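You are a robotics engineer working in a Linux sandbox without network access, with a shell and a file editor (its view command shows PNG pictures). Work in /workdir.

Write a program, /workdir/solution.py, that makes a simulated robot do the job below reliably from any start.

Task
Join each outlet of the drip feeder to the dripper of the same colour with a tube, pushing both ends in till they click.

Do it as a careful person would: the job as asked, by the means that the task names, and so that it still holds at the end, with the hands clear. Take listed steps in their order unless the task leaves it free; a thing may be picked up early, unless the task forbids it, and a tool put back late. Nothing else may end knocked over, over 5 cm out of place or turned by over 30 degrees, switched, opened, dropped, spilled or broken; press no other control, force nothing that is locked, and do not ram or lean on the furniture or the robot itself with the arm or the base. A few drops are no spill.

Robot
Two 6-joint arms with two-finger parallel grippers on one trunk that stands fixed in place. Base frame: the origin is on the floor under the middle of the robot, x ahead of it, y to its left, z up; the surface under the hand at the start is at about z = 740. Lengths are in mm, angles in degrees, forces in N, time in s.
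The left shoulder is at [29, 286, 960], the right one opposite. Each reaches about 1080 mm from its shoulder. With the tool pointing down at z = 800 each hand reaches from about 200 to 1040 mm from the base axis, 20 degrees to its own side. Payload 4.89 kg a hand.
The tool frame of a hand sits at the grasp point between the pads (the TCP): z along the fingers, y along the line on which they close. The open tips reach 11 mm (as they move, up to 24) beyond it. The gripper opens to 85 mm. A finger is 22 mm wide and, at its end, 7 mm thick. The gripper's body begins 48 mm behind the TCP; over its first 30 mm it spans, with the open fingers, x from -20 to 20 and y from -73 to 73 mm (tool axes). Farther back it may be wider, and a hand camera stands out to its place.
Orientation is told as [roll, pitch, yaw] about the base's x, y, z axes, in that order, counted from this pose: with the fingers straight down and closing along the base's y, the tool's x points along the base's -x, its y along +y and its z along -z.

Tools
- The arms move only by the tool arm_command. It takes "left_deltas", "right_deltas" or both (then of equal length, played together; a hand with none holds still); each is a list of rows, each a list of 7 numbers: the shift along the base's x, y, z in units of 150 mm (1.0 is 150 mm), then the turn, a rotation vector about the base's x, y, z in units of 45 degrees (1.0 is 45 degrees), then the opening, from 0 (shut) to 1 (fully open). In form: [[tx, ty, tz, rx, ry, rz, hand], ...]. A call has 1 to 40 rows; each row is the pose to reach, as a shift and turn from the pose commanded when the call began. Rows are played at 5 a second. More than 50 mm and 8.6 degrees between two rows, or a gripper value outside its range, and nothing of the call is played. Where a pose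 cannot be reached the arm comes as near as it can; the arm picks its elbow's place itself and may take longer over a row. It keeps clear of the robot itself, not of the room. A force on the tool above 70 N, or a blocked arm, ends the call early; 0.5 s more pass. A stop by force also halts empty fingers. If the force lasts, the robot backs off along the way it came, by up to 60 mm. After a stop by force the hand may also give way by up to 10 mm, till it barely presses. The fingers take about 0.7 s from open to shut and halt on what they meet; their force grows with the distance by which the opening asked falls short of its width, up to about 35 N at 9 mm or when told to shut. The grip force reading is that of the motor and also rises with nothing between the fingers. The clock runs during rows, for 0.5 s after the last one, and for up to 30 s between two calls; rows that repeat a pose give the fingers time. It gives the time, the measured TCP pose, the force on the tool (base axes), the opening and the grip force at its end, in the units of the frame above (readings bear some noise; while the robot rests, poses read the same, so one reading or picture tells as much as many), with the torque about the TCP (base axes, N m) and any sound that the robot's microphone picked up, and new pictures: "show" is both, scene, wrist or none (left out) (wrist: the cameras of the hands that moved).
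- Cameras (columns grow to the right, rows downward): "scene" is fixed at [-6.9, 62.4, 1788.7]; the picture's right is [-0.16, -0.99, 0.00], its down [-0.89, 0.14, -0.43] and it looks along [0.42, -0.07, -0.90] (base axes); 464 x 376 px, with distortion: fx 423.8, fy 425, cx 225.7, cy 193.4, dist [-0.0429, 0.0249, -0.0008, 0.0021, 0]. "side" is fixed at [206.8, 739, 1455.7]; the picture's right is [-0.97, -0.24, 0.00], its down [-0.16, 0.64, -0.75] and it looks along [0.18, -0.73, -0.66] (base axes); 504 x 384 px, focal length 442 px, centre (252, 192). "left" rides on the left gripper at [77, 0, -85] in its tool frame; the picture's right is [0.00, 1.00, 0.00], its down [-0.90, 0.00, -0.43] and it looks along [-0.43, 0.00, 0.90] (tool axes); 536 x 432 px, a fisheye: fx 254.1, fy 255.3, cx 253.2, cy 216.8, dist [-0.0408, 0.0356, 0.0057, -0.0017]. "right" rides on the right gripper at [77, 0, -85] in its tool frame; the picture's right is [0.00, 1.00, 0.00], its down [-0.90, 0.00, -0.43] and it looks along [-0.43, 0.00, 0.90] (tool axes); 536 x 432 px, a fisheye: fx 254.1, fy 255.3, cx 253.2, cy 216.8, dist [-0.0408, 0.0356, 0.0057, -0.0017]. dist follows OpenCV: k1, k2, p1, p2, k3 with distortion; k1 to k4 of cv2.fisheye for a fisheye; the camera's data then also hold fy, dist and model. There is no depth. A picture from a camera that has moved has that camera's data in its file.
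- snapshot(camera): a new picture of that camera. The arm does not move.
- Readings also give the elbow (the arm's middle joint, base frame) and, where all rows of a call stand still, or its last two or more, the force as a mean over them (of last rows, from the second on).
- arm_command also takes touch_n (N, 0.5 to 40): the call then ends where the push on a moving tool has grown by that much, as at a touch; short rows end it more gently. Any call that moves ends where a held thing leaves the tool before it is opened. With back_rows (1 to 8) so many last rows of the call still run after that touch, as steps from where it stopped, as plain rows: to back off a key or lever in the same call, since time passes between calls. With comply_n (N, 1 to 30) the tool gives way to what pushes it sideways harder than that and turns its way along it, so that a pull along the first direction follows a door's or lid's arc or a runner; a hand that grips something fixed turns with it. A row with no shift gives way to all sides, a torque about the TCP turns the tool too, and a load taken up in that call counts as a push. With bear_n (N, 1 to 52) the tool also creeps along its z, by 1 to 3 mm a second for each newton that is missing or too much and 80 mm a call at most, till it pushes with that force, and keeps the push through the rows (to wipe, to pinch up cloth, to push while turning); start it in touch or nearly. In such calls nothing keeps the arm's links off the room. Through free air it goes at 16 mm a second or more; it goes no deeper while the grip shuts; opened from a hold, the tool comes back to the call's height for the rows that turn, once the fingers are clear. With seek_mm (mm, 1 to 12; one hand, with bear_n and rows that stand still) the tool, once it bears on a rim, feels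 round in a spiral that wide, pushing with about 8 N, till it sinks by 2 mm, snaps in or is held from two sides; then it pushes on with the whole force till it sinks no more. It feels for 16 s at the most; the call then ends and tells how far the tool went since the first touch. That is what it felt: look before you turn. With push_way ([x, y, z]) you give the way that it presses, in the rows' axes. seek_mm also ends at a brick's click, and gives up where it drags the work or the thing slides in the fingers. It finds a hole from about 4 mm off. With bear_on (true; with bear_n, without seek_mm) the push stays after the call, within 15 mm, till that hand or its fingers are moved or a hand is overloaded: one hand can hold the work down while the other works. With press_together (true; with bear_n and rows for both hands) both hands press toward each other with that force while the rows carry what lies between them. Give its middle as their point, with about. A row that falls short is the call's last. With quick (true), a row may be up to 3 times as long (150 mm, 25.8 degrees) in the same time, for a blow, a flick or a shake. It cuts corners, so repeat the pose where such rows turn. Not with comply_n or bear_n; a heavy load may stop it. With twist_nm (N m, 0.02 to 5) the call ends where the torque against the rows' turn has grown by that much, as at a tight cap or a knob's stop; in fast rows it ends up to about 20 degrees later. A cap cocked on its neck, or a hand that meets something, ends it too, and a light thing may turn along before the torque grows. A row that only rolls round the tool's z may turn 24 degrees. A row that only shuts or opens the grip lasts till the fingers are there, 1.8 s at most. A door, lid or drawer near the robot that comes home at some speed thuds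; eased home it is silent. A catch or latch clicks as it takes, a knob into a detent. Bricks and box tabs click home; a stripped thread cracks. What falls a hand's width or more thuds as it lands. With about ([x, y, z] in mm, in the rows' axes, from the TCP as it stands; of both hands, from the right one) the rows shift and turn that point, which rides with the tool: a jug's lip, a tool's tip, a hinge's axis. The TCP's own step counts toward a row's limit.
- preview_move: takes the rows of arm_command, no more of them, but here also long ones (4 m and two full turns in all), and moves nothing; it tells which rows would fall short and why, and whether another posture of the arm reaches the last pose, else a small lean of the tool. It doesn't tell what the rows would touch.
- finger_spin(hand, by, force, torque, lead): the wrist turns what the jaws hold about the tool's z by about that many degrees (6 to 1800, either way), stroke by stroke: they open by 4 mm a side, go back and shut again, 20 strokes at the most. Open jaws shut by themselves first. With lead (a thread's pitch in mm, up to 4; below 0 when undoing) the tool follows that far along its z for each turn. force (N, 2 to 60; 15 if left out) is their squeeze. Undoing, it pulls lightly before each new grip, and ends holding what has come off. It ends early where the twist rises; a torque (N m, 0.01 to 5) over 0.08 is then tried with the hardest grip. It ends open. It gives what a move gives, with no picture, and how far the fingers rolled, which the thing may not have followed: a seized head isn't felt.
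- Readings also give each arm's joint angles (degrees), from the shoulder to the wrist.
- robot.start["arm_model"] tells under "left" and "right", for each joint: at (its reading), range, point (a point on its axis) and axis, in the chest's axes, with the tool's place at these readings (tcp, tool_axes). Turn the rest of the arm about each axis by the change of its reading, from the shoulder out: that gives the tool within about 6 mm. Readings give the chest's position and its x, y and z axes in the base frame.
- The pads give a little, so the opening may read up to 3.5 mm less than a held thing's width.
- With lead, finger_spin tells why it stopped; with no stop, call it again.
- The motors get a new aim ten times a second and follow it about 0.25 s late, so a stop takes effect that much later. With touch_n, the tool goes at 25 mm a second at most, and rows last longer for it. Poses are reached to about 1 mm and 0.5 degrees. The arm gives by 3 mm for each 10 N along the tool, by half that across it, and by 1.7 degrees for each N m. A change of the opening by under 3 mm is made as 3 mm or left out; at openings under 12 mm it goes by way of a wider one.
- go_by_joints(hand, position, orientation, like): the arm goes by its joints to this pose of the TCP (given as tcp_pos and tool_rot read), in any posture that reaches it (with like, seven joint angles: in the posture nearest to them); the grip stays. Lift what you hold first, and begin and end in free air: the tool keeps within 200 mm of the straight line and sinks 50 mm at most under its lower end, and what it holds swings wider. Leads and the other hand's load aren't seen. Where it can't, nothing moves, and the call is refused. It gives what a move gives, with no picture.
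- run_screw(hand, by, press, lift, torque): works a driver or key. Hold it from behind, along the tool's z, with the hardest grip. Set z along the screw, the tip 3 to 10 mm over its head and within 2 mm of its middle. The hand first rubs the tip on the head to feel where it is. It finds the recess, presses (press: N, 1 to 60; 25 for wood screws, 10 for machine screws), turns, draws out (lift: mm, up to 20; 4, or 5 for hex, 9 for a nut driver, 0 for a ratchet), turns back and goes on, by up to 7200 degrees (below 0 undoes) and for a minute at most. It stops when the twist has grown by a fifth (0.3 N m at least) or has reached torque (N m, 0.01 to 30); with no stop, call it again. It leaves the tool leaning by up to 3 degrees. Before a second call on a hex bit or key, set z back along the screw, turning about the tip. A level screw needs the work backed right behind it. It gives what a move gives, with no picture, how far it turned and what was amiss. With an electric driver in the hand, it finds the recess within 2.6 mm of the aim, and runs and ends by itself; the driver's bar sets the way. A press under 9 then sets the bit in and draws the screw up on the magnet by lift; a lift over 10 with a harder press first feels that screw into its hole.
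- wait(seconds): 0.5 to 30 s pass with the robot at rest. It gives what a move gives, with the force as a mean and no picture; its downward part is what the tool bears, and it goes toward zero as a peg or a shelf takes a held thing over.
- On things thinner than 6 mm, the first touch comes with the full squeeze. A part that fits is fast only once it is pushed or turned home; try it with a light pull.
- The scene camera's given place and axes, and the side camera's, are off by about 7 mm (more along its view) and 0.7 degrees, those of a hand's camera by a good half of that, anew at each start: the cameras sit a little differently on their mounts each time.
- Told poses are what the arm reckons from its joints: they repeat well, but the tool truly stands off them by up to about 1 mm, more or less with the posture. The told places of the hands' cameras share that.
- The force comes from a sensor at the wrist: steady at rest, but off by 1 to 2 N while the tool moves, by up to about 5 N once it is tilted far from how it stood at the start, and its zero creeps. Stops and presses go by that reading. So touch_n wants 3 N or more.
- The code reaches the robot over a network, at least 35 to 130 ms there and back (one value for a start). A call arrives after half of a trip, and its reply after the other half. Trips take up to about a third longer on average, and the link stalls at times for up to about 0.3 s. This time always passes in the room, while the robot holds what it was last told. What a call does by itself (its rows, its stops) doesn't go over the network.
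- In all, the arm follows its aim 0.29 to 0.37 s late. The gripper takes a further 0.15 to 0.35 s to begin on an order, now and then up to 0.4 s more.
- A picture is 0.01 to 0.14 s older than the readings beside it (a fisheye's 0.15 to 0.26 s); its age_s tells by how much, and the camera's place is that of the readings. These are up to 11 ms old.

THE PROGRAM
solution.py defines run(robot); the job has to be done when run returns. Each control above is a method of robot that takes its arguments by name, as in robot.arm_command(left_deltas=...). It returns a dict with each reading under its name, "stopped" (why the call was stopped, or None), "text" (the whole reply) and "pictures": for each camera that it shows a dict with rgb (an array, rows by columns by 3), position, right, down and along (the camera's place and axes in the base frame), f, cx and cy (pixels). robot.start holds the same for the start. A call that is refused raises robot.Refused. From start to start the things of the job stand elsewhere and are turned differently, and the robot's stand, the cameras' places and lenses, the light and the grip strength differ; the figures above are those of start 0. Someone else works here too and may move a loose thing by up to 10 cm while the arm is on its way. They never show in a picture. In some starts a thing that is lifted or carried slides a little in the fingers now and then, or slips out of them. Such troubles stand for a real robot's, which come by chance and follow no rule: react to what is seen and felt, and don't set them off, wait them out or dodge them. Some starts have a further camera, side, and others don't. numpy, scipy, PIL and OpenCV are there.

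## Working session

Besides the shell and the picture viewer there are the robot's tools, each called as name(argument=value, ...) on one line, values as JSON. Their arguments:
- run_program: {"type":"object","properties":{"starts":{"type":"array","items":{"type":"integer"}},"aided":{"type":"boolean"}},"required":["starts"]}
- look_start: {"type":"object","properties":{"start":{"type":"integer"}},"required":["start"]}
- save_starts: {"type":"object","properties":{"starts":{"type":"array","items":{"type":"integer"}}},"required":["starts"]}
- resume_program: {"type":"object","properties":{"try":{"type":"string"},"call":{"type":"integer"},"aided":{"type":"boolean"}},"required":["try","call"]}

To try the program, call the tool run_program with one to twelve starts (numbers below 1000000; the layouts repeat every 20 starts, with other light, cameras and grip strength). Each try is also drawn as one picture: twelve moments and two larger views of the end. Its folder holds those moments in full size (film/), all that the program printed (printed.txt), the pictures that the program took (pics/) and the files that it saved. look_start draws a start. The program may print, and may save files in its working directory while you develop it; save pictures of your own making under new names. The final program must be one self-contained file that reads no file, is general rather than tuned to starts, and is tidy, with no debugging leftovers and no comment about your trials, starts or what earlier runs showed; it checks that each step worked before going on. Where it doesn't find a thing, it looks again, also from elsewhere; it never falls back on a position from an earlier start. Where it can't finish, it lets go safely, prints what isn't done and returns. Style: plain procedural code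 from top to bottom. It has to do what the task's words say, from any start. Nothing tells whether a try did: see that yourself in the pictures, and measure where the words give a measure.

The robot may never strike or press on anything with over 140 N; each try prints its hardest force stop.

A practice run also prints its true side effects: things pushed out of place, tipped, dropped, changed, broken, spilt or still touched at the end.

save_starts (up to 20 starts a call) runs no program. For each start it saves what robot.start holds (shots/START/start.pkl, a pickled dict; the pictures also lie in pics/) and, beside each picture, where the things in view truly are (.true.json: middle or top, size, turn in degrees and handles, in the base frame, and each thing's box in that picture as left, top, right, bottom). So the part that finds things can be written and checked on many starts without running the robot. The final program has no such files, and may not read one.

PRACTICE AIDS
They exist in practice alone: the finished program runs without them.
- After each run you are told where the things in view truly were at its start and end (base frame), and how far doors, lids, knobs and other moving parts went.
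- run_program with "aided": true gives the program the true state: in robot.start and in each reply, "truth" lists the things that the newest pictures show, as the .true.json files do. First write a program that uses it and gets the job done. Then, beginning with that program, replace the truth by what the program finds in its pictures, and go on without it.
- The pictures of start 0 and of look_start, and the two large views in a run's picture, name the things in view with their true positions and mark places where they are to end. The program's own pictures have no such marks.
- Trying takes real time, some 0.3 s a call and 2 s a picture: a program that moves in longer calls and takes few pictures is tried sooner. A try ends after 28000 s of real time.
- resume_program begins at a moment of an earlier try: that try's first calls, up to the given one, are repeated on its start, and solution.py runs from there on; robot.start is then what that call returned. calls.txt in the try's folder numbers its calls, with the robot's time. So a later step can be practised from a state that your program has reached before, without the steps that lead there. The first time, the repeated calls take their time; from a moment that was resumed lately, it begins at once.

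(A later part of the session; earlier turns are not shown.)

View /workdir/v/c.png

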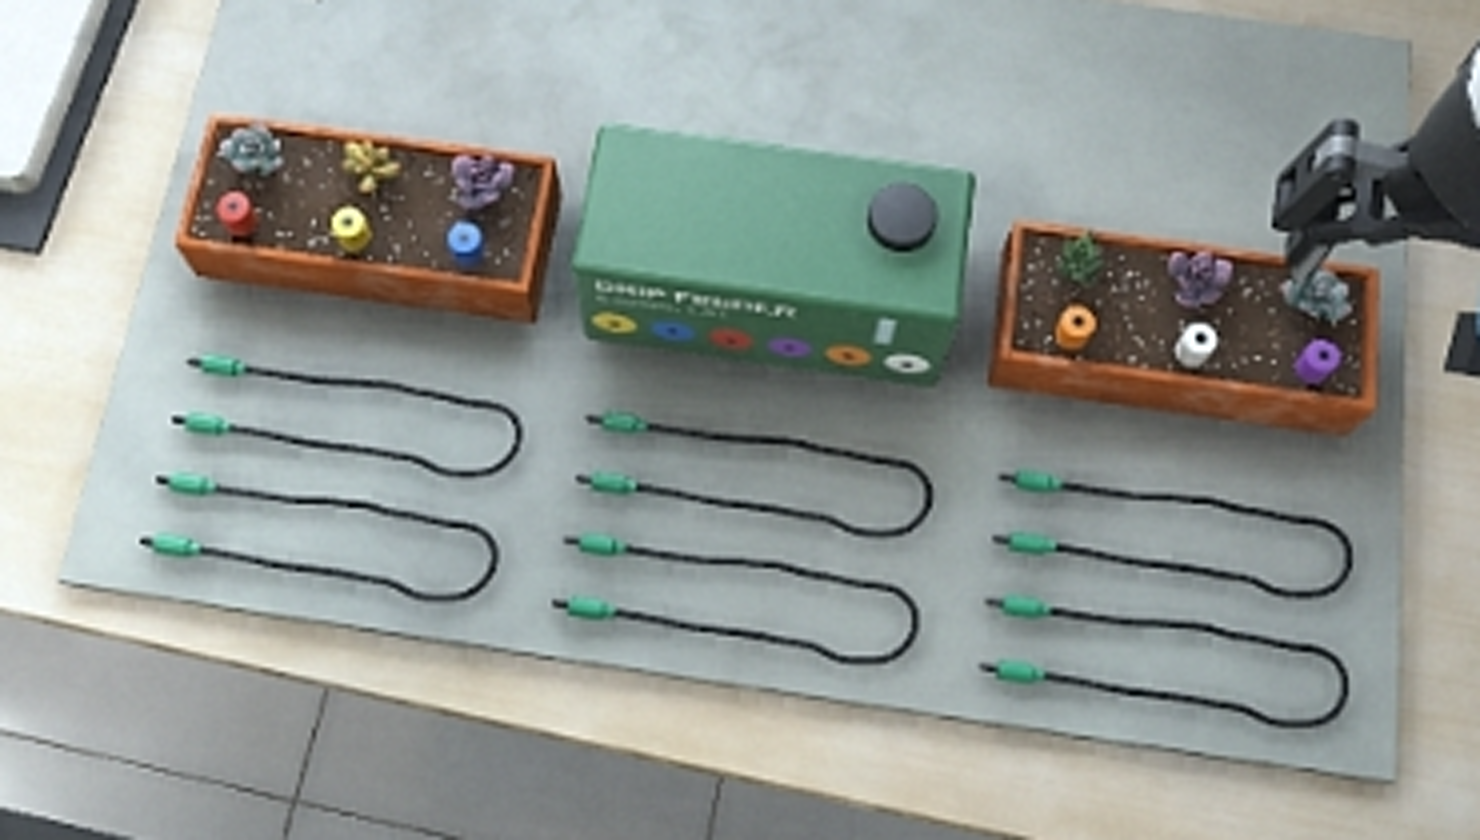

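View /workdir/v/d.png

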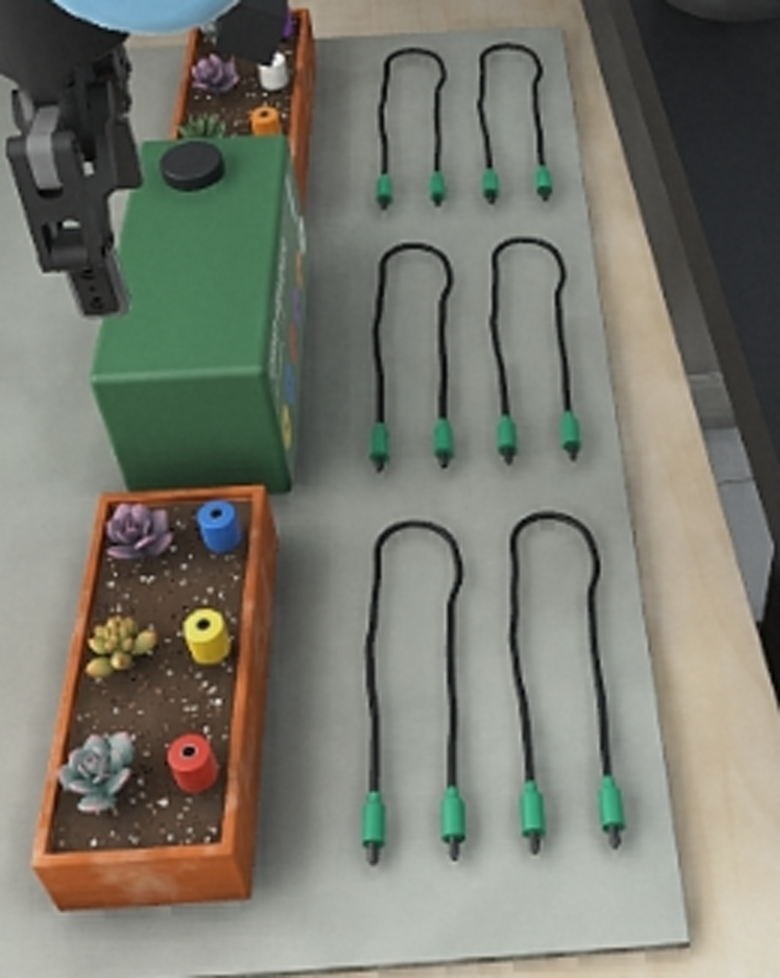

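View /workdir/v/m.png

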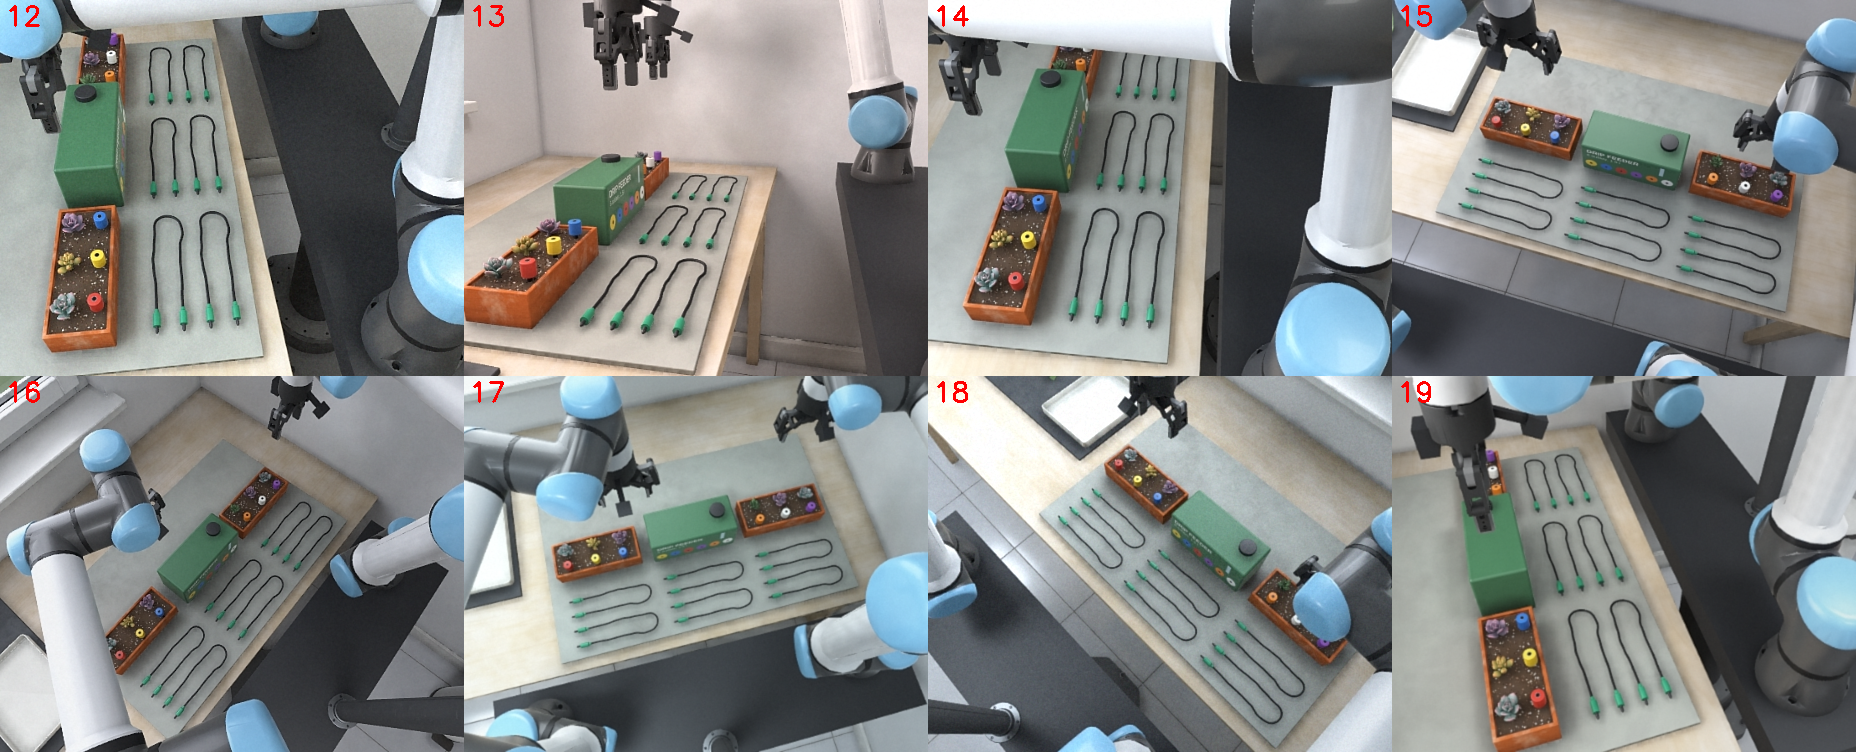

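```bash
cd /workdir; cat > base.py <<'E'
import numpy as np, cv2, pickle, time
from scipy.spatial.transform import Rotation as Rot
R0 = np.diag([-1.0, 1.0, -1.0])
def rot(rpy): return Rot.from_euler('xyz', rpy, degrees=True).as_matrix() @ R0
def rpy(R): return Rot.from_matrix(R @ R0.T).as_euler('xyz', degrees=True)
def lean(yaw, tilt): return rot([0, -tilt, yaw])
class Arm:
    def __init__(s, robot):
        s.robot = robot; s.r = robot.start; s.grip = {h: min(1, s.r[h+'_width']/85) for h in ('left','right')}
    def pose(s, h): return np.array(s.r[h+'_tcp_pos']), rot(s.r[h+'_tool_rot'])
    def rows(s, h, way, grip=None, step=40, astep=7.5, hold=0):
        p0, Ra = s.pose(h); p, R = p0, Ra; rows = []
        if grip is not None: s.grip[h] = grip
        for q, Q in way:
            q = np.array(q, float); Q = R if Q is None else Q
            rv = Rot.from_matrix(Q @ R.T).as_rotvec()
            n = max(1, int(np.ceil(max(np.linalg.norm(q-p)/step, np.degrees(np.linalg.norm(rv))/astep))))
            for k in range(1, n+1):
                Rk = Rot.from_rotvec(rv*k/n).as_matrix() @ R
                rows.append([*((p+(q-p)*k/n-p0)/150), *(Rot.from_matrix(Rk @ Ra.T).as_rotvec(degrees=True)/45), s.grip[h]])
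            p, R = q, Q
        rows += [rows[-1]]*hold
        return [[float(a) for a in r] for r in rows]
    def go(s, h, p, R=None, grip=None, step=40, astep=7.5, hold=0, **kw):
        t=time.time()
        rows = s.rows(h, [(p, R)], grip, step, astep, hold)
        s.r = s.robot.arm_command(**{h+'_deltas': rows}, **kw)
        r=s.r
        print('go', h, np.round(p,1), len(rows), '->', r[h+'_tcp_pos'], r[h+'_tool_rot'], 'F', r[h+'_force'], 'w', r[h+'_width'], r[h+'_gripper_force'], r['stopped'], 't', r['t'], [k for k in r if k not in s.robot.start], 'real %.1f'%(time.time()-t))
        return r
E
cat > main.py <<'E'
def run(robot):
    a = Arm(robot)
    r=a.go('left', [480, 100, 950], lean(0, 0), show='wrist'); print(r['text'])
    a.go('left', [480, 0, 900], lean(0, 25), show='wrist')
    a.go('left', [490, 0, 820], lean(0, 30), grip=0.3, show='both')
    a.go('left', [490, 60, 820], lean(-20, 30), show='wrist')
    a.go('left', [490, -60, 820], lean(20, 30), show='wrist')
    a.go('left', [480, 200, 900], lean(0, 10), show='wrist')
    a.go('left', [570, 260, 900], lean(0, 10), show='wrist')
    a.go('left', [540, 260, 880], lean(0, 50), show='wrist')
    a.go('left', [430, 350, 850], lean(0, 0), show='wrist')
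    a.go('left', [410, 353, 790], lean(0, 0), show='wrist')
    r=a.go('left', [390, 345, 810], lean(90, 25), show='both')
    r=robot.snapshot(camera='side'); print(r.keys(), r['text'])
    print(dir(robot))
E
cat base.py main.py > solution.py
```

```text
(no output)
```

run_program(starts=[0], aided=true)

```text
start 0: the program ran to its end; ended at 21 s after 12 calls; force stops 0; side effects: none; picture: runs/002_start0/film.png
truly, at the start (base frame, mm): drip tube middle [371.0, 228.0, 752.0]; tube end middle [346.0, 352.0, 755.0], turned 42.0 degrees; tube end middle [390.0, 353.0, 755.0], turned 33.0 degrees; drip tube middle [377.0, -57.0, 752.0]; tube end middle [352.0, 67.0, 755.0], turned 42.0 degrees; tube end middle [396.0, 68.0, 755.0], turned 33.0 degrees; drip tube middle [384.0, -342.0, 752.0]; tube end middle [359.0, -218.0, 755.0], turned 42.0 degrees; tube end middle [403.0, -217.0, 755.0], turned 33.0 degrees; drip tube middle [459.0, 230.0, 752.0]; tube end middle [434.0, 354.0, 755.0], turned 42.0 degrees; tube end middle [478.0, 355.0, 755.0], turned 33.0 degrees; drip tube middle [465.0, -55.0, 752.0]; tube end middle [440.0, 69.0, 755.0], turned 42.0 degrees; tube end middle [484.0, 70.0, 755.0], turned 33.0 degrees; drip tube middle [472.0, -340.0, 752.0]
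truly, at the end (base frame, mm): drip tube middle [371.0, 228.0, 752.0]; tube end middle [346.0, 352.0, 755.0], turned 42.0 degrees; tube end middle [390.0, 353.0, 755.0], turned 33.0 degrees; drip tube middle [377.0, -57.0, 752.0]; tube end middle [352.0, 67.0, 755.0], turned 42.0 degrees; tube end middle [396.0, 68.0, 755.0], turned 33.0 degrees; drip tube middle [384.0, -342.0, 752.0]; tube end middle [359.0, -218.0, 755.0], turned 42.0 degrees; tube end middle [403.0, -217.0, 755.0], turned 33.0 degrees; drip tube middle [459.0, 230.0, 752.0]; tube end middle [434.0, 354.0, 755.0], turned 42.0 degrees; tube end middle [478.0, 355.0, 755.0], turned 33.0 degrees; drip tube middle [465.0, -55.0, 752.0]; tube end middle [440.0, 69.0, 755.0], turned 42.0 degrees; tube end middle [484.0, 70.0, 755.0], turned 33.0 degrees; drip tube middle [472.0, -340.0, 752.0]
t_gripper_force: 0.1
right_joint angles: [-7.2, 0.7, 0.0, 98.2, 98.9, 89.9, -7.3]
right_elbow: [66.1, -414.1, 1385.1]
left joints allow a turn about the tool's z of: [190.0, -150.0]
chest position: [-0.0, -0.1, 960.0]
chest axes: [[1.0, 0.0, 0.0], [0.0, 1.0, 0.0], [0.0, 0.0, 1.0]]
go left [480   0 900] 4 -> [479.3, -0.1, 900.2] [0.0, -24.9, 0.1] F [1.1, 0.0, -1.0] w 85.0 0.1 None t 3.3 ["left joints allow a turn about the tool's z of"] real 3.2
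go left [490   0 820] 3 -> [490.5, -0.5, 820.3] [0.0, -30.0, -0.1] F [0.8, -0.5, -1.3] w 25.4 0.0 None t 5.4 ["left joints allow a turn about the tool's z of"] real 3.1
go left [490  60 820] 3 -> [490.2, 60.2, 820.5] [-0.4, -30.1, -19.9] F [1.7, -0.5, -1.4] w 25.4 0.0 None t 6.8 ["left joints allow a turn about the tool's z of"] real 2.4
go left [490 -60 820] 6 -> [489.7, -59.5, 819.7] [0.4, -29.9, 19.8] F [0.1, -1.0, -1.1] w 25.4 0.1 None t 8.8 ["left joints allow a turn about the tool's z of"] real 3.2
go left [480 200 900] 7 -> [479.8, 199.6, 899.6] [-0.1, -10.1, 0.0] F [0.4, 0.1, -0.8] w 25.4 0.1 None t 10.9 ["left joints allow a turn about the tool's z of"] real 3.5
go left [570 260 900] 3 -> [569.9, 260.3, 900.2] [0.1, -9.9, 0.0] F [1.0, 0.7, -1.1] w 25.4 0.1 None t 12.3 ["left joints allow a turn about the tool's z of"] real 2.4
go left [540 260 880] 6 -> [540.3, 259.9, 880.2] [-0.1, -49.9, 0.1] F [2.1, -1.8, -1.0] w 25.4 0.0 None t 14.3 ["left joints allow a turn about the tool's z of"] real 3.3
go left [430 350 850] 7 -> [430.0, 349.9, 849.8] [-0.3, -0.2, 0.1] F [0.6, 0.4, -0.1] w 25.4 0.1 None t 16.6 ["left joints allow a turn about the tool's z of"] real 3.5
go left [410 353 790] 2 -> [409.9, 352.6, 790.0] [0.4, 0.3, 0.1] F [-0.2, 0.8, 0.0] w 25.4 0.2 None t 17.8 ["left joints allow a turn about the tool's z of"] real 2.2
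go left [390 345 810] 13 -> [390.6, 345.6, 809.9] [0.0, -25.2, 89.9] F [-1.1, -0.7, 0.4] w 25.4 0.1 None t 21.2 ["left joints allow a turn about the tool's z of"] real 4.9
dict_keys(['stopped', 'text', 'taken', 'truth', 'pictures']) taken
['Refused', '__class__', '__delattr__', '__dict__', '__dir__', '__doc__', '__eq__', '__firstlineno__', '__format__', '__ge__', '__getattr__', '__getattribute__', '__getstate__', '__gt__', '__hash__', '__init__', '__init_subclass__', '__le__', '__lt__', '__module__', '__ne__', '__new__', '__reduce__', '__reduce_ex__', '__repr__', '__setattr__', '__sizeof__', '__static_attributes__', '__str__', '__subclasshook__', '__weakref__', '_answer', '_n', 'start']
```

```bash
cd /workdir; ls runs/002_start0 runs/002_start0/pics | head -80; cat runs/002_start0/calls.txt | cut -c1-200; head -30 runs/002_start0/printed.txt; cat > mm.py <<'E'
import sys, numpy as np, cv2
out=sys.argv[1]; sc=float(sys.argv[2]); cols=int(sys.argv[3]); fs=sys.argv[4:]
ims=[]
for f in fs:
    im=cv2.imread(f); c=np.zeros((432,536,3),np.uint8); h,w=min(432,im.shape[0]),min(536,im.shape[1]); c[:h,:w]=im[:h,:w]
    im=cv2.resize(c,None,fx=sc,fy=sc,interpolation=cv2.INTER_CUBIC if sc>1 else cv2.INTER_AREA)
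    cv2.putText(im,f.split('/')[-1][:-4],(5,20),0,0.6,(0,0,255),2)
    ims.append(im)
while len(ims)%cols: ims.append(ims[0]*0)
cv2.imwrite(out,np.vstack([np.hstack(ims[i:i+cols]) for i in range(0,len(ims),cols)]))
E
python3 mm.py v/m.png 1.2 3 $(ls runs/002_start0/pics/*left.png | tail -9)
```

```text
runs/002_start0:
calls.txt
film
film.png
pics
printed.txt
solution.py

runs/002_start0/pics:
000_left.json
000_left.png
000_right.json
000_right.png
000_scene.json
000_scene.png
000_side.json
000_side.png
001_left.json
001_left.png
002_left.json
002_left.png
003_left.json
003_left.png
003_scene.json
003_scene.png
004_left.json
004_left.png
005_left.json
005_left.png
006_left.json
006_left.png
008_left.json
008_left.png
009_left.json
009_left.png
010_left.json
010_left.png
012_left.json
012_left.png
013_left.json
013_left.png
013_scene.json
013_scene.png
014_side.json
014_side.png
1 1.7 s arm_command
2 3.3 s arm_command
3 5.4 s arm_command
4 6.8 s arm_command
5 8.8 s arm_command
6 10.9 s arm_command
7 12.3 s arm_command
8 14.3 s arm_command
9 16.6 s arm_command
10 17.8 s arm_command
11 21.2 s arm_command
12 21.3 s snapshot
go left [480 100 950] 4 -> [480.2, 100.1, 949.5] [0.1, 0.0, 0.0] F [0.1, 1.2, 0.7] w 85.0 0.0 None t 1.7 ["left joints allow a turn about the tool's z of"] real 3.3
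t: 1.7
left_tcp_pos: [480.2, 100.1, 949.5]
left_tool_rot: [0.1, 0.0, 0.0]
left_force: [0.1, 1.2, 0.7]
left_moment: [-0.17, 0.01, 0.03]
left_width: 85.0
left_gripper_force: 0.0
left_joint angles: [22.6, 9.1, 0.0, 109.6, 118.7, 90.1, 22.6]
left_elbow: [119.1, 387.9, 1380.2]
right_tcp_pos: [565.6, -349.0, 1082.5]
right_tool_rot: [0.1, 0.0, 0.1]
right_force: [0.2, 0.0, 0.0]
right_moment: [0.02, 0.04, 0.01]
right_width: 85.0
right_gripper_force: 0.1
right_joint angles: [-7.2, 0.7, 0.0, 98.2, 98.9, 89.9, -7.3]
right_elbow: [66.1, -414.1, 1385.1]
left joints allow a turn about the tool's z of: [190.0, -150.0]
chest position: [-0.0, -0.1, 960.0]
chest axes: [[1.0, 0.0, 0.0], [0.0, 1.0, 0.0], [0.0, 0.0, 1.0]]
go left [480   0 900] 4 -> [479.3, -0.1, 900.2] [0.0, -24.9, 0.1] F [1.1, 0.0, -1.0] w 85.0 0.1 None t 3.3 ["left joints allow a turn about the tool's z of"] real 3.2
go left [490   0 820] 3 -> [490.5, -0.5, 820.3] [0.0, -30.0, -0.1] F [0.8, -0.5, -1.3] w 25.4 0.0 None t 5.4 ["left joints allow a turn about the tool's z of"] real 3.1
go left [490  60 820] 3 -> [490.2, 60.2, 820.5] [-0.4, -30.1, -19.9] F [1.7, -0.5, -1.4] w 25.4 0.0 None t 6.8 ["left joints allow a turn about the tool's z of"] real 2.4
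go left [490 -60 820] 6 -> [489.7, -59.5, 819.7] [0.4, -29.9, 19.8] F [0.1, -1.0, -1.1] w 25.4 0.1 None t 8.8 ["left joints allow a turn about the tool's z of"] real 3.2
go left [480 200 900] 7 -> [479.8, 199.6, 899.6] [-0.1, -10.1, 0.0] F [0.4, 0.1, -0.8] w 25.4 0.1 None t 10.9 ["left joints allow a turn about the tool's z of"] real 3.5
go left [570 260 900] 3 -> [569.9, 260.3, 900.2] [0.1, -9.9, 0.0] F [1.0, 0.7, -1.1] w 25.4 0.1 None t 12.3 ["left joints allow a turn about the tool's z of"] real 2.4
go left [540 260 880] 6 -> [540.3, 259.9, 880.2] [-0.1, -49.9, 0.1] F [2.1, -1.8, -1.0] w 25.4 0.0 None t 14.3 ["left joints allow a turn about the tool's z of"] real 3.3
go left [430 350 850] 7 -> [430.0, 349.9, 849.8] [-0.3, -0.2, 0.1] F [0.6, 0.4, -0.1] w 25.4 0.1 None t 16.6 ["left joints allow a turn about the tool's z of"] real 3.5
go left [410 353 790] 2 -> [409.9, 352.6, 790.0] [0.4, 0.3, 0.1] F [-0.2, 0.8, 0.0] w 25.4 0.2 None t 17.8 ["left joints allow a turn about the tool's z of"] real 2.2
```

View /workdir/v/m.png

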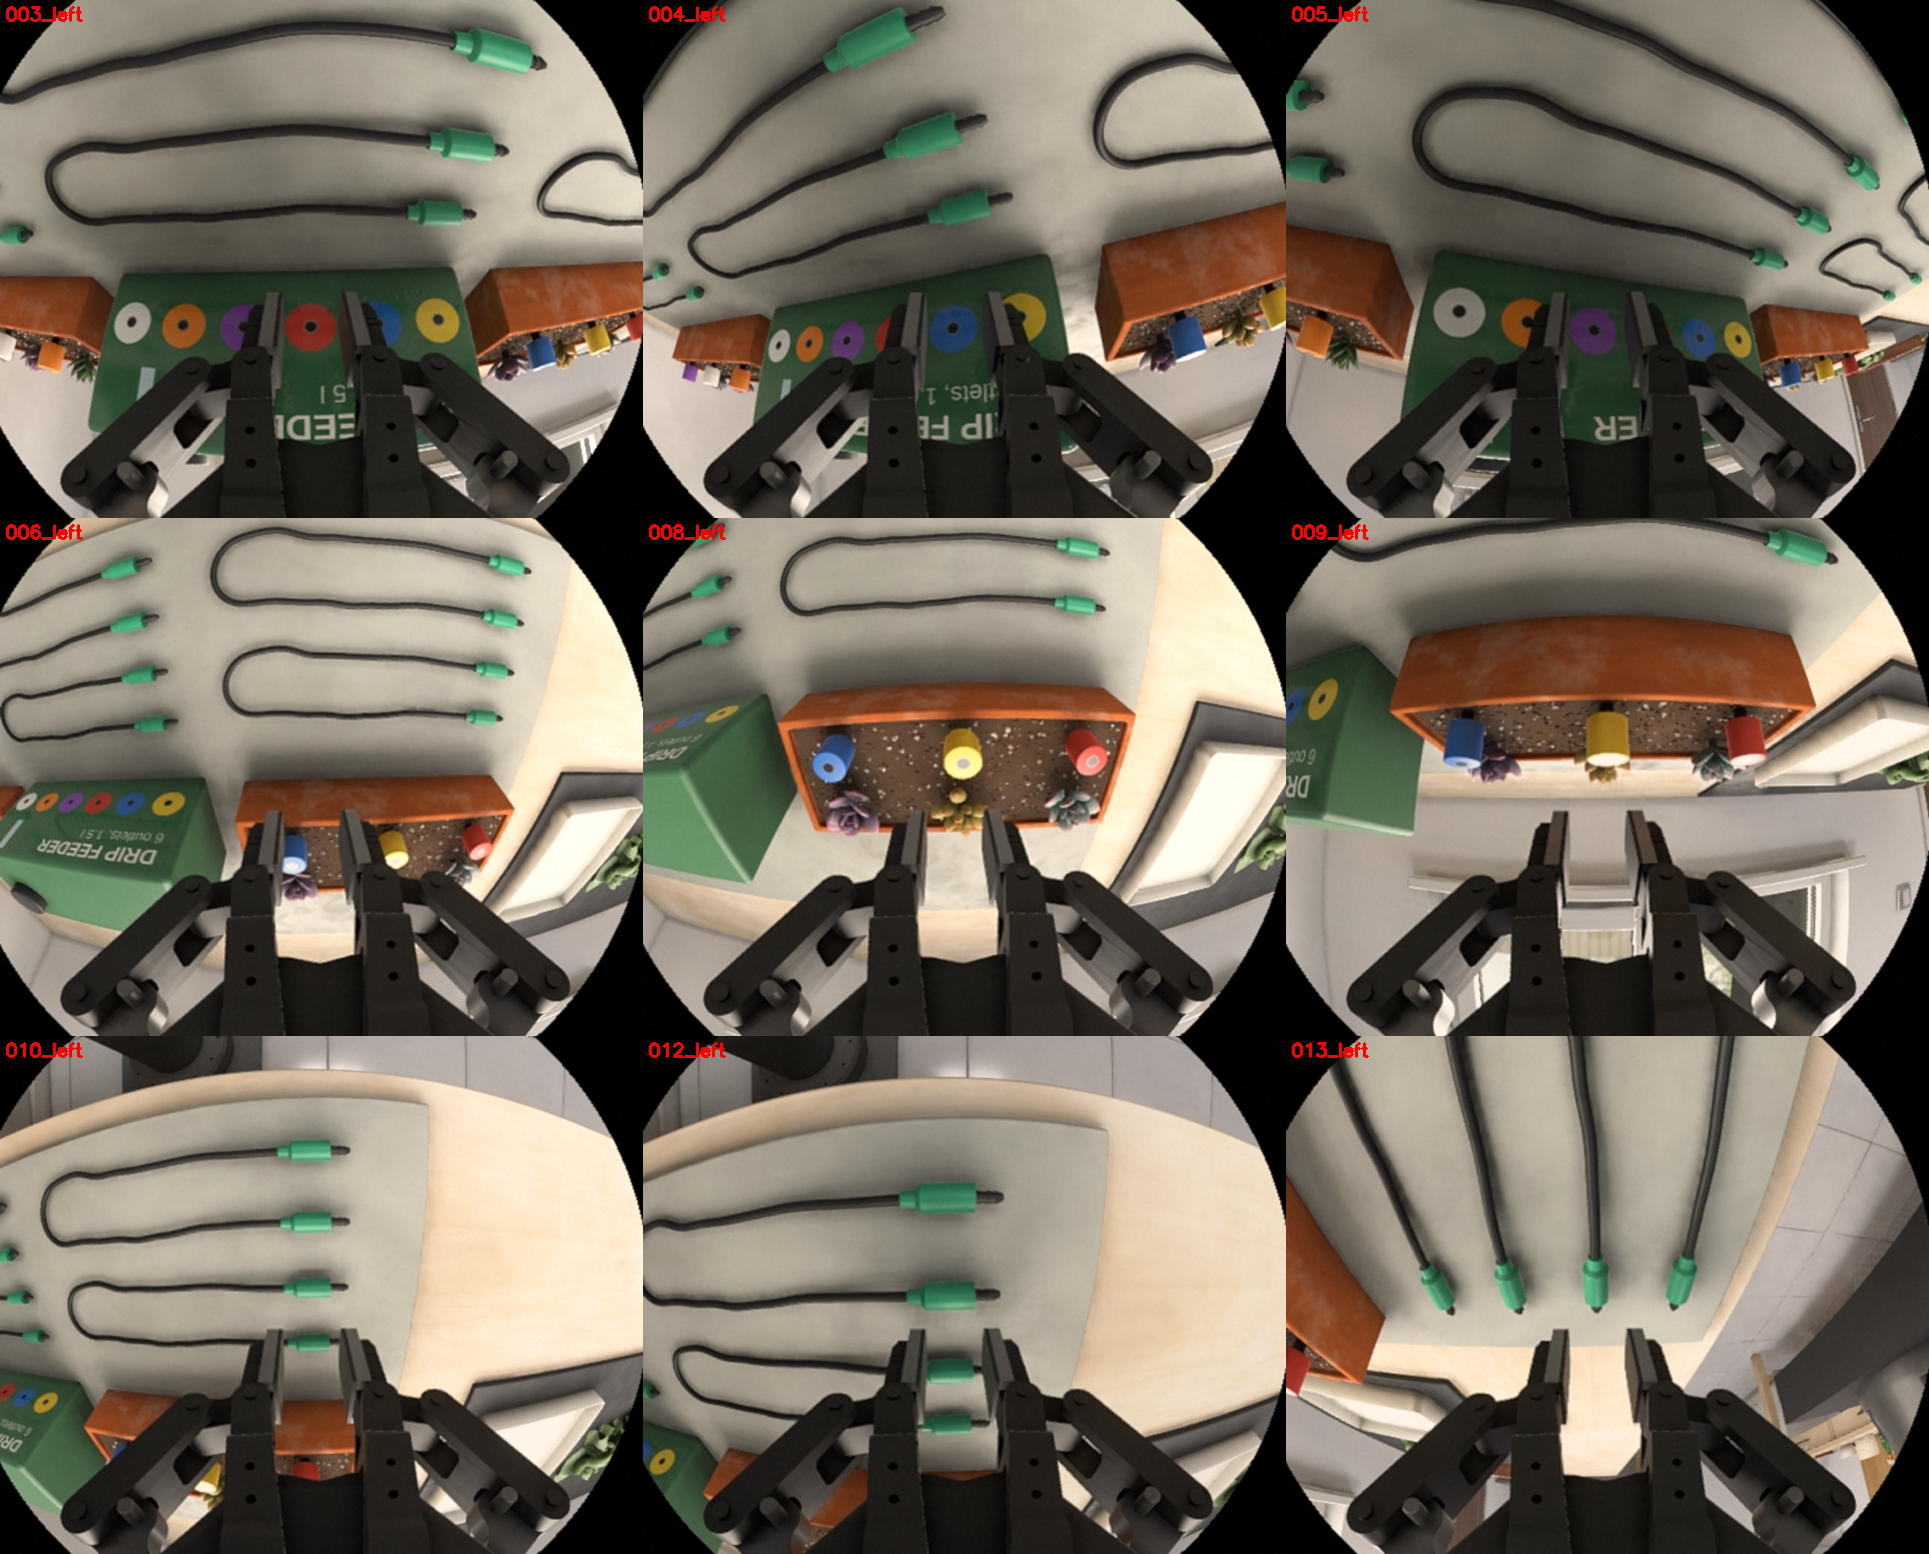

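```bash
cd /workdir; cat > cam.py <<'E'
import numpy as np, cv2, json
def load(f):
    c=json.load(open(f[:-4]+'.json')); c['rgb']=cv2.imread(f)[:,:,::-1].copy(); return c
def axes(c): return np.array([c['right'],c['down'],c['along']],float)
def project(c,P):
    q=(np.asarray(P,float)-c['position'])@axes(c).T
    k=c.get('dist',[0]*5)
    if c.get('model')=='fisheye':
        r=np.hypot(q[...,0],q[...,1])+1e-9; t=np.arctan2(r,q[...,2]); t2=t*t
        s=t*(1+t2*(k[0]+t2*(k[1]+t2*(k[2]+t2*k[3]))))/r
        x,y=q[...,0]*s,q[...,1]*s
    else:
        x,y=q[...,0]/q[...,2],q[...,1]/q[...,2]; r2=x*x+y*y; g=1+r2*(k[0]+r2*(k[1]+r2*k[4]))
        x,y=x*g+2*k[2]*x*y+k[3]*(r2+2*x*x),y*g+k[2]*(r2+2*y*y)+2*k[3]*x*y
    return np.stack([c['cx']+c['f']*x,c['cy']+c.get('fy',c['f'])*y],-1)
def ray(c,uv):
    uv=np.asarray(uv,float); x=(uv[...,0]-c['cx'])/c['f']; y=(uv[...,1]-c['cy'])/c['fy']; k=c['dist']
    d=np.hypot(x,y)+1e-9; t=d.copy()
    for _ in range(12):
        t2=t*t; t=d/(1+t2*(k[0]+t2*(k[1]+t2*(k[2]+t2*k[3]))))
    return np.stack([x/d*np.sin(t),y/d*np.sin(t),np.cos(t)],-1)@axes(c)
def ortho(c,o,u,v,w,h,res):
    a,b=np.meshgrid((np.arange(w)-w/2)*res,(np.arange(h)-h/2)*res)
    P=np.array(o,float)+a[...,None]*np.array(u,float)+b[...,None]*np.array(v,float)
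    m=project(c,P).astype(np.float32)
    return cv2.remap(c['rgb'],m[...,0],m[...,1],cv2.INTER_CUBIC)
def tri(obs):
    A=np.zeros((3,3));b=np.zeros(3)
    for c,uv in obs:
        d=ray(c,uv);d/=np.linalg.norm(d);M=np.eye(3)-np.outer(d,d);A+=M;b+=M@np.array(c['position'])
    p=np.linalg.solve(A,b)
    return p,[np.round(project(c,p)-uv,1).tolist() for c,uv in obs]
E
cat > t1.py <<'E'
from cam import *
D='runs/002_start0/pics/%03d_left.png'
C={i:load(D%i) for i in (1,2,3,4,5,6,8,9,10,12,13)}
def m(i,x,y):
    k=[3,4,5,6,8,9,10,12,13].index(i); return (C[i],np.array([(x-643*(k%3))/1.2,(y-518*(k//3))/1.2]))
print('white',tri([m(3,131,323),m(4,778,344),m(5,1459,311),m(6,26,802)]))
print('yellow',tri([m(3,437,319),m(5,1739,339),m(6,168,803),m(8,722,713)]))
print('red',tri([m(3,310,326),m(6,99,803)]))
print('purple',tri([m(4,846,340),m(5,1593,329),m(6,71,802)]))
print('d blue',tri([m(6,292,864),m(8,829,766),m(9,1464,763)]))
print('d yel',tri([m(6,397,858),m(8,963,763)]))
print('d red',tri([m(6,478,849),m(8,1092,761)]))
print('feeder top corner',tri([m(3,89,432),m(6,20,865)]))
print('planter corner',tri([m(6,513,807),m(8,1134,714),m(9,1815,706)]))
print('planter corner',tri([m(6,236,810),m(8,779,721),m(9,1391,710),m(4,1113,362)]))
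print('planter bottom',tri([m(6,492,777),m(8,1104,689),m(9,1790,637)]))
print('feeder bottom',tri([m(3,455,268),m(6,207,778),m(8,766,695),m(4,1048,254),m(9,1364,647)]))
print('feeder bottom',tri([m(3,123,272),m(5,1436,252),m(6,24,779)]))
im=ortho(C[12],[368,350,755.5],[0,1,0],[1,0,0],900,800,0.1)
for k in range(0,900,100): cv2.line(im,(k,0),(k,10),(255,0,0))
cv2.imwrite('v/c.png',im[:,:,::-1])
E
python3 t1.py
```

```text
white (array([ 550.88391207, -116.20404149,  788.27664503]), [[0.4, -1.2], [0.6, 0.9], [-1.0, 1.3], [-0.1, -0.8]])
yellow (array([545.74593447,  84.14222093, 786.25603926]), [[1.4, -0.3], [-1.9, 1.4], [-0.0, -0.3], [0.2, -1.2]])
red (array([549.77220914,   3.56004567, 786.16277895]), [[0.2, -0.3], [-0.1, 0.2]])
purple (array([548.51748718, -36.05300381, 787.03336727]), [[1.0, -0.9], [-0.6, 1.4], [-0.5, -0.5]])
d blue (array([570.98845908, 191.77480162, 827.73200969]), [[0.8, 1.8], [0.1, -0.6], [-1.4, -1.9]])
d yel (array([571.36162927, 271.32806089, 823.42614435]), [[-1.5, 1.2], [2.1, -1.7]])
d red (array([574.37535351, 353.91157942, 817.16356327]), [[0.2, -0.1], [-0.3, 0.1]])
feeder top corner (array([ 593.99558438, -143.41696486,  853.84832881]), [[21.9, -11.3], [-16.1, 0.9]])
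planter corner (array([544.73870886, 388.62646415, 800.6306295 ]), [[-0.7, 2.3], [-0.1, -1.2], [1.5, -1.8]])
planter corner (array([550.42405776, 144.33669098, 805.92262127]), [[-3.9, 12.9], [-6.7, 1.0], [-7.2, 3.4], [14.6, -26.9]])
planter bottom (array([545.17182711, 389.13600391, 751.48789931]), [[-1.9, 1.2], [0.2, -0.4], [2.9, -0.4]])
feeder bottom (array([548.62532344, 107.12635649, 748.73401427]), [[-0.6, 1.7], [-2.4, 1.2], [1.0, -0.7], [2.0, 0.5], [0.6, -3.5]])
feeder bottom (array([ 539.38799189, -133.82101542,  759.17906444]), [[-6.6, 2.7], [2.8, 1.1], [3.0, -1.0]])
```

View /workdir/v/c.png

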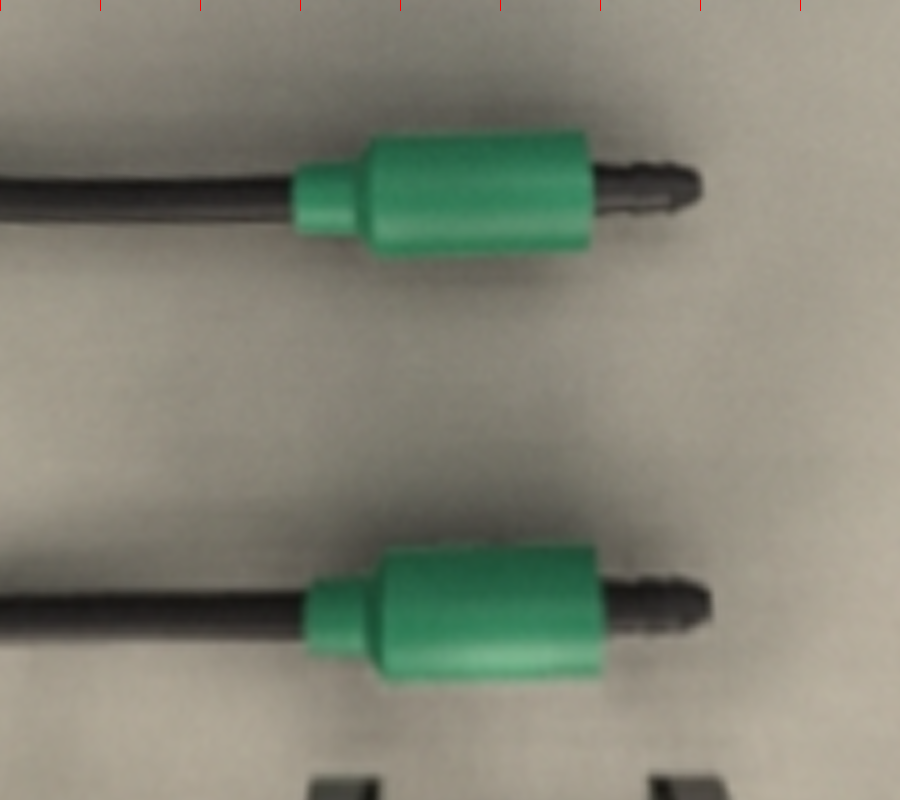

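```bash
cd /workdir; cat > t2.py <<'E'
from cam import *
from scipy.optimize import least_squares
from scipy.spatial.transform import Rotation as Rot
D='runs/002_start0/pics/%03d_left.png'
C={i:load(D%i) for i in (1,2,3,4,5,6,8,9,10,12,13)}
def m(i,x,y):
    k=[3,4,5,6,8,9,10,12,13].index(i); return (C[i],np.array([(x-643*(k%3)+.5)/1.2-.5,(y-518*(k//3)+.5)/1.2-.5]))
T={'white':[m(3,131,323),m(4,778,344),m(5,1459,311),m(6,26,802)],
'yellow':[m(3,437,319),m(5,1739,339),m(6,168,803),m(8,722,713)],
'red':[m(3,310,326),m(6,99,803)],
'blue':[m(4,952,327),m(5,1700,337),m(6,131,803)],
'purple':[m(4,846,340),m(5,1593,329),m(6,71,802)],
'd blue':[m(6,292,864),m(8,829,766),m(9,1464,763)],
'd yel':[m(6,397,858),m(8,963,763)],
'd red':[m(6,478,849),m(8,1092,761)],
'pc':[m(6,513,807),m(8,1134,714),m(9,1815,706)],
'fb':[m(3,455,268),m(6,207,778),m(8,766,695),m(4,1048,254),m(9,1364,647)],
't1':[m(6,530,571),m(10,349,1151),m(12,1003,1197),m(13,1673,1310)],
't2':[m(6,522,623),m(10,349,1222),m(12,1000,1294),m(13,1597,1311),m(8,1109,552)],
't3':[m(6,513,672),m(10,347,1287),m(13,1520,1313),m(8,1105,608)],
't4':[m(3,475,213),m(4,1011,196),m(6,177,722),m(8,739,632)],
't5':[m(3,508,150),m(4,987,119),m(6,167,672),m(8,732,580)],
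}
def fix(c,x):
    A=axes(c); c=dict(c); c['position']=np.array(c['position'])+x[:3]@A
    c['right'],c['down'],c['along']=Rot.from_rotvec(np.radians(x[3:6])).as_matrix().T@A; return c
def res(x):
    out=[x[:3]/4*.5,x[3:6]/.4*.5]
    for k,o in enumerate(T.values()):
        for c,uv in o: out.append(project(fix(c,x),x[6+3*k:9+3*k])-uv)
    return np.concatenate(out)
x=np.concatenate([np.zeros(6)]+[tri(o)[0] for o in T.values()])
s=least_squares(res,x,loss='soft_l1');print(s.x[:6].round(2),np.std(s.fun))
for k,n in enumerate(T): print(n,s.x[6+3*k:9+3*k].round(1))
E
python3 t2.py
```

```text
[-2.64  0.49 -5.98  0.02 -0.14  0.62] 6.273225499845946
white [ 545.6 -120.6  791.2]
yellow [542.2  80.  790.2]
red [ 5.445e+02 -1.000e-01  7.903e+02]
blue [543.4  40.1 789.6]
purple [544.7 -40.8 789.9]
d blue [570.3 187.  828.5]
d yel [569.9 267.5 827.4]
d red [571.5 350.  823.8]
pc [545.5 390.  801.8]
fb [544.  104.3 751.9]
t1 [345.3 373.8 755.8]
t2 [389.7 374.9 754.3]
t3 [434.1 375.7 754.3]
t4 [484.2  91.2 755.3]
t5 [440.6  91.5 755.3]
```

```bash
cd /workdir; cat > main.py <<'E'
def run(robot):
    a = Arm(robot)
    a.go('right', [470, -170, 830], lean(90, 25), grip=1.0)
    R = lean(91.3, 20)
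    a.go('left', [440.2, 58, 850], R, grip=0.3)
    a.go('left', [440.2, 58, 790], R, show='wrist')
    a.go('left', [440.2, 58, 765], R, touch_n=3, step=3, show='wrist')
    robot.snapshot(camera='right')
    p,_=a.pose('left')
    a.go('left', p+[0,0,2], R)
    r=a.go('left', p+[0,0,2], R, grip=0, show='wrist', hold=2); print(r['text'])
    robot.snapshot(camera='right')
    r=a.go('left', p+[0,0,40], R, show='both')
    robot.snapshot(camera='right')
    R=lean(1.3,20)
    r=a.go('left', [500,79,811], R, step=20, show='both')
    robot.snapshot(camera='right')
    r=a.go('left', [500,79,811], R, hold=2, bear_n=25, seek_mm=4, push_way=[1,0.0227,0], show='both'); print(r['text'])
    robot.snapshot(camera='right')
    p,_=a.pose('left')
    r=a.go('left', p, R, grip=0.3, show='both')
    r=a.go('left', p+[-20,0,80], R, show='both')
    robot.snapshot(camera='right')
    robot.snapshot(camera='side')
E
cat base.py main.py > solution.py
```

```text
(no output)
```

run_program(starts=[0], aided=true)

```text
start 0: the program ran to its end; ended at 30 s after 18 calls; force stops 0; side effects: none; picture: runs/003_start0/film.png
truly, at the start (base frame, mm): drip tube middle [371.0, 228.0, 752.0]; tube end middle [346.0, 352.0, 755.0], turned 42.0 degrees; tube end middle [390.0, 353.0, 755.0], turned 33.0 degrees; drip tube middle [377.0, -57.0, 752.0]; tube end middle [352.0, 67.0, 755.0], turned 42.0 degrees; tube end middle [396.0, 68.0, 755.0], turned 33.0 degrees; drip tube middle [384.0, -342.0, 752.0]; tube end middle [359.0, -218.0, 755.0], turned 42.0 degrees; tube end middle [403.0, -217.0, 755.0], turned 33.0 degrees; drip tube middle [459.0, 230.0, 752.0]; tube end middle [434.0, 354.0, 755.0], turned 42.0 degrees; tube end middle [478.0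, 355.0, 755.0], turned 33.0 degrees; drip tube middle [465.0, -55.0, 752.0]; tube end middle [440.0, 69.0, 755.0], turned 42.0 degrees; tube end middle [484.0, 70.0, 755.0], turned 33.0 degrees; drip tube middle [472.0, -340.0, 752.0]
truly, at the end (base frame, mm): drip tube middle [371.0, 228.0, 752.0]; tube end middle [346.0, 352.0, 755.0], turned 40.0 degrees; tube end middle [390.0, 353.0, 755.0], turned 32.0 degrees; drip tube middle [377.0, -57.0, 752.0]; tube end middle [353.0, 67.0, 756.0], turned 20.0 degrees; tube end middle [398.0, 68.0, 756.0], turned 172.0 degrees; drip tube middle [384.0, -342.0, 752.0]; tube end middle [359.0, -218.0, 755.0], turned 40.0 degrees; tube end middle [403.0, -217.0, 755.0], turned 32.0 degrees; drip tube middle [459.0, 230.0, 752.0]; tube end middle [434.0, 354.0, 755.0], turned 40.0 degrees; tube end middle [478.0, 355.0, 755.0], turned 32.0 degrees; drip tube middle [465.0, 75.0, 765.0]; tube end middle [585.0, 95.0, 790.0], turned 69.0 degrees; tube end middle [584.0, 96.0, 755.0], turned 112.0 degrees; drip tube middle [472.0, -340.0, 752.0]
1.76, 0.17, 0.88]
left_moment: [-0.09, -0.22, -0.05]
left_width: 12.9
left_gripper_force: 34.4
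left_joint angles: [36.2, 31.0, 0.0, 108.3, 126.7, 105.9, 129.6]
left_elbow: [233.0, 285.1, 1324.1]
right_tcp_pos: [469.6, -169.6, 829.6]
right_tool_rot: [-0.1, -24.9, 90.2]
right_force: [2.2, 0.7, -1.8]
right_mean force: [1.95, 0.78, -1.57]
right_moment: [0.04, 0.29, 0.1]
right_width: 85.0
right_gripper_force: 0.1
right_joint angles: [2.0, 13.2, 0.0, 133.2, 147.3, 65.1, -87.9]
right_elbow: [156.9, -410.1, 1373.9]
left joints allow a turn about the tool's z of: [300.0, -40.0]
chest position: [-0.0, -0.1, 960.0]
chest axes: [[1.0, 0.0, 0.0], [0.0, 1.0, 0.0], [0.0, 0.0, 1.0]]
go left [440.2  57.9 815.6] 1 -> [439.9, 58.1, 815.7] [0.1, -19.7, 91.1] F [-1.5, -0.7, -0.3] w 12.9 34.9 None t 13.6 ["left joints allow a turn about the tool's z of"] real 5.0
go left [500  79 811] 12 -> [500.2, 79.0, 811.7] [0.1, -20.2, 1.3] F [0.9, -0.2, -1.4] w 12.9 34.6 None t 16.9 ["left joints allow a turn about the tool's z of"] real 11.3
go left [500  79 811] 3 -> [577.1, 90.8, 811.1] [4.3, -11.9, -3.4] F [-8.8, 0.1, -1.4] w 13.3 35.0 None t 26.8 ['left_mean force', 'right_mean force', "left joints allow a turn about the tool's z of", 'the left tool went since the first touch'] real 44.5
t: 26.8
left_tcp_pos: [577.1, 90.8, 811.1]
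left_tool_rot: [4.3, -11.9, -3.4]
left_force: [-8.8, 0.1, -1.4]
left_mean force: [-7.45, 1.55, -0.58]
left_moment: [0.18, 0.29, -0.25]
left_width: 13.3
left_gripper_force: 35.0
left_joint angles: [23.1, 29.8, 0.0, 109.7, 149.3, 98.0, 19.4]
left_elbow: [252.1, 331.1, 1329.1]
right_tcp_pos: [469.4, -169.6, 829.7]
right_tool_rot: [-0.1, -24.9, 90.2]
right_force: [2.2, 0.8, -1.3]
right_mean force: [1.51, 0.88, -1.45]
right_moment: [-0.02, 0.3, 0.1]
right_width: 85.0
right_gripper_force: 0.1
right_joint angles: [2.0, 13.2, 0.0, 133.2, 147.3, 65.1, -87.9]
right_elbow: [156.9, -410.1, 1373.9]
left joints allow a turn about the tool's z of: [190.0, -150.0]
the left tool went since the first touch: [65.7, 11.7, -0.1]
chest position: [-0.2, -0.1, 960.0]
chest axes: [[1.0, 0.0, 0.0002], [0.0, 1.0, 0.0], [-0.0002, 0.0, 1.0]]
go left [577.1  90.8 811.1] 2 -> [577.4, 90.8, 810.9] [0.0, -20.0, 1.3] F [-6.5, 2.1, -3.1] w 26.1 0.2 None t 28.7 ["left joints allow a turn about the tool's z of"] real 9.1
go left [557.1  90.8 891.1] 3 -> [559.9, 90.1, 892.6] [-0.3, -20.5, 1.6] F [1.9, -0.4, -1.1] w 25.7 0.0 None t 30.1 ["left joints allow a turn about the tool's z of"] real 5.9
```

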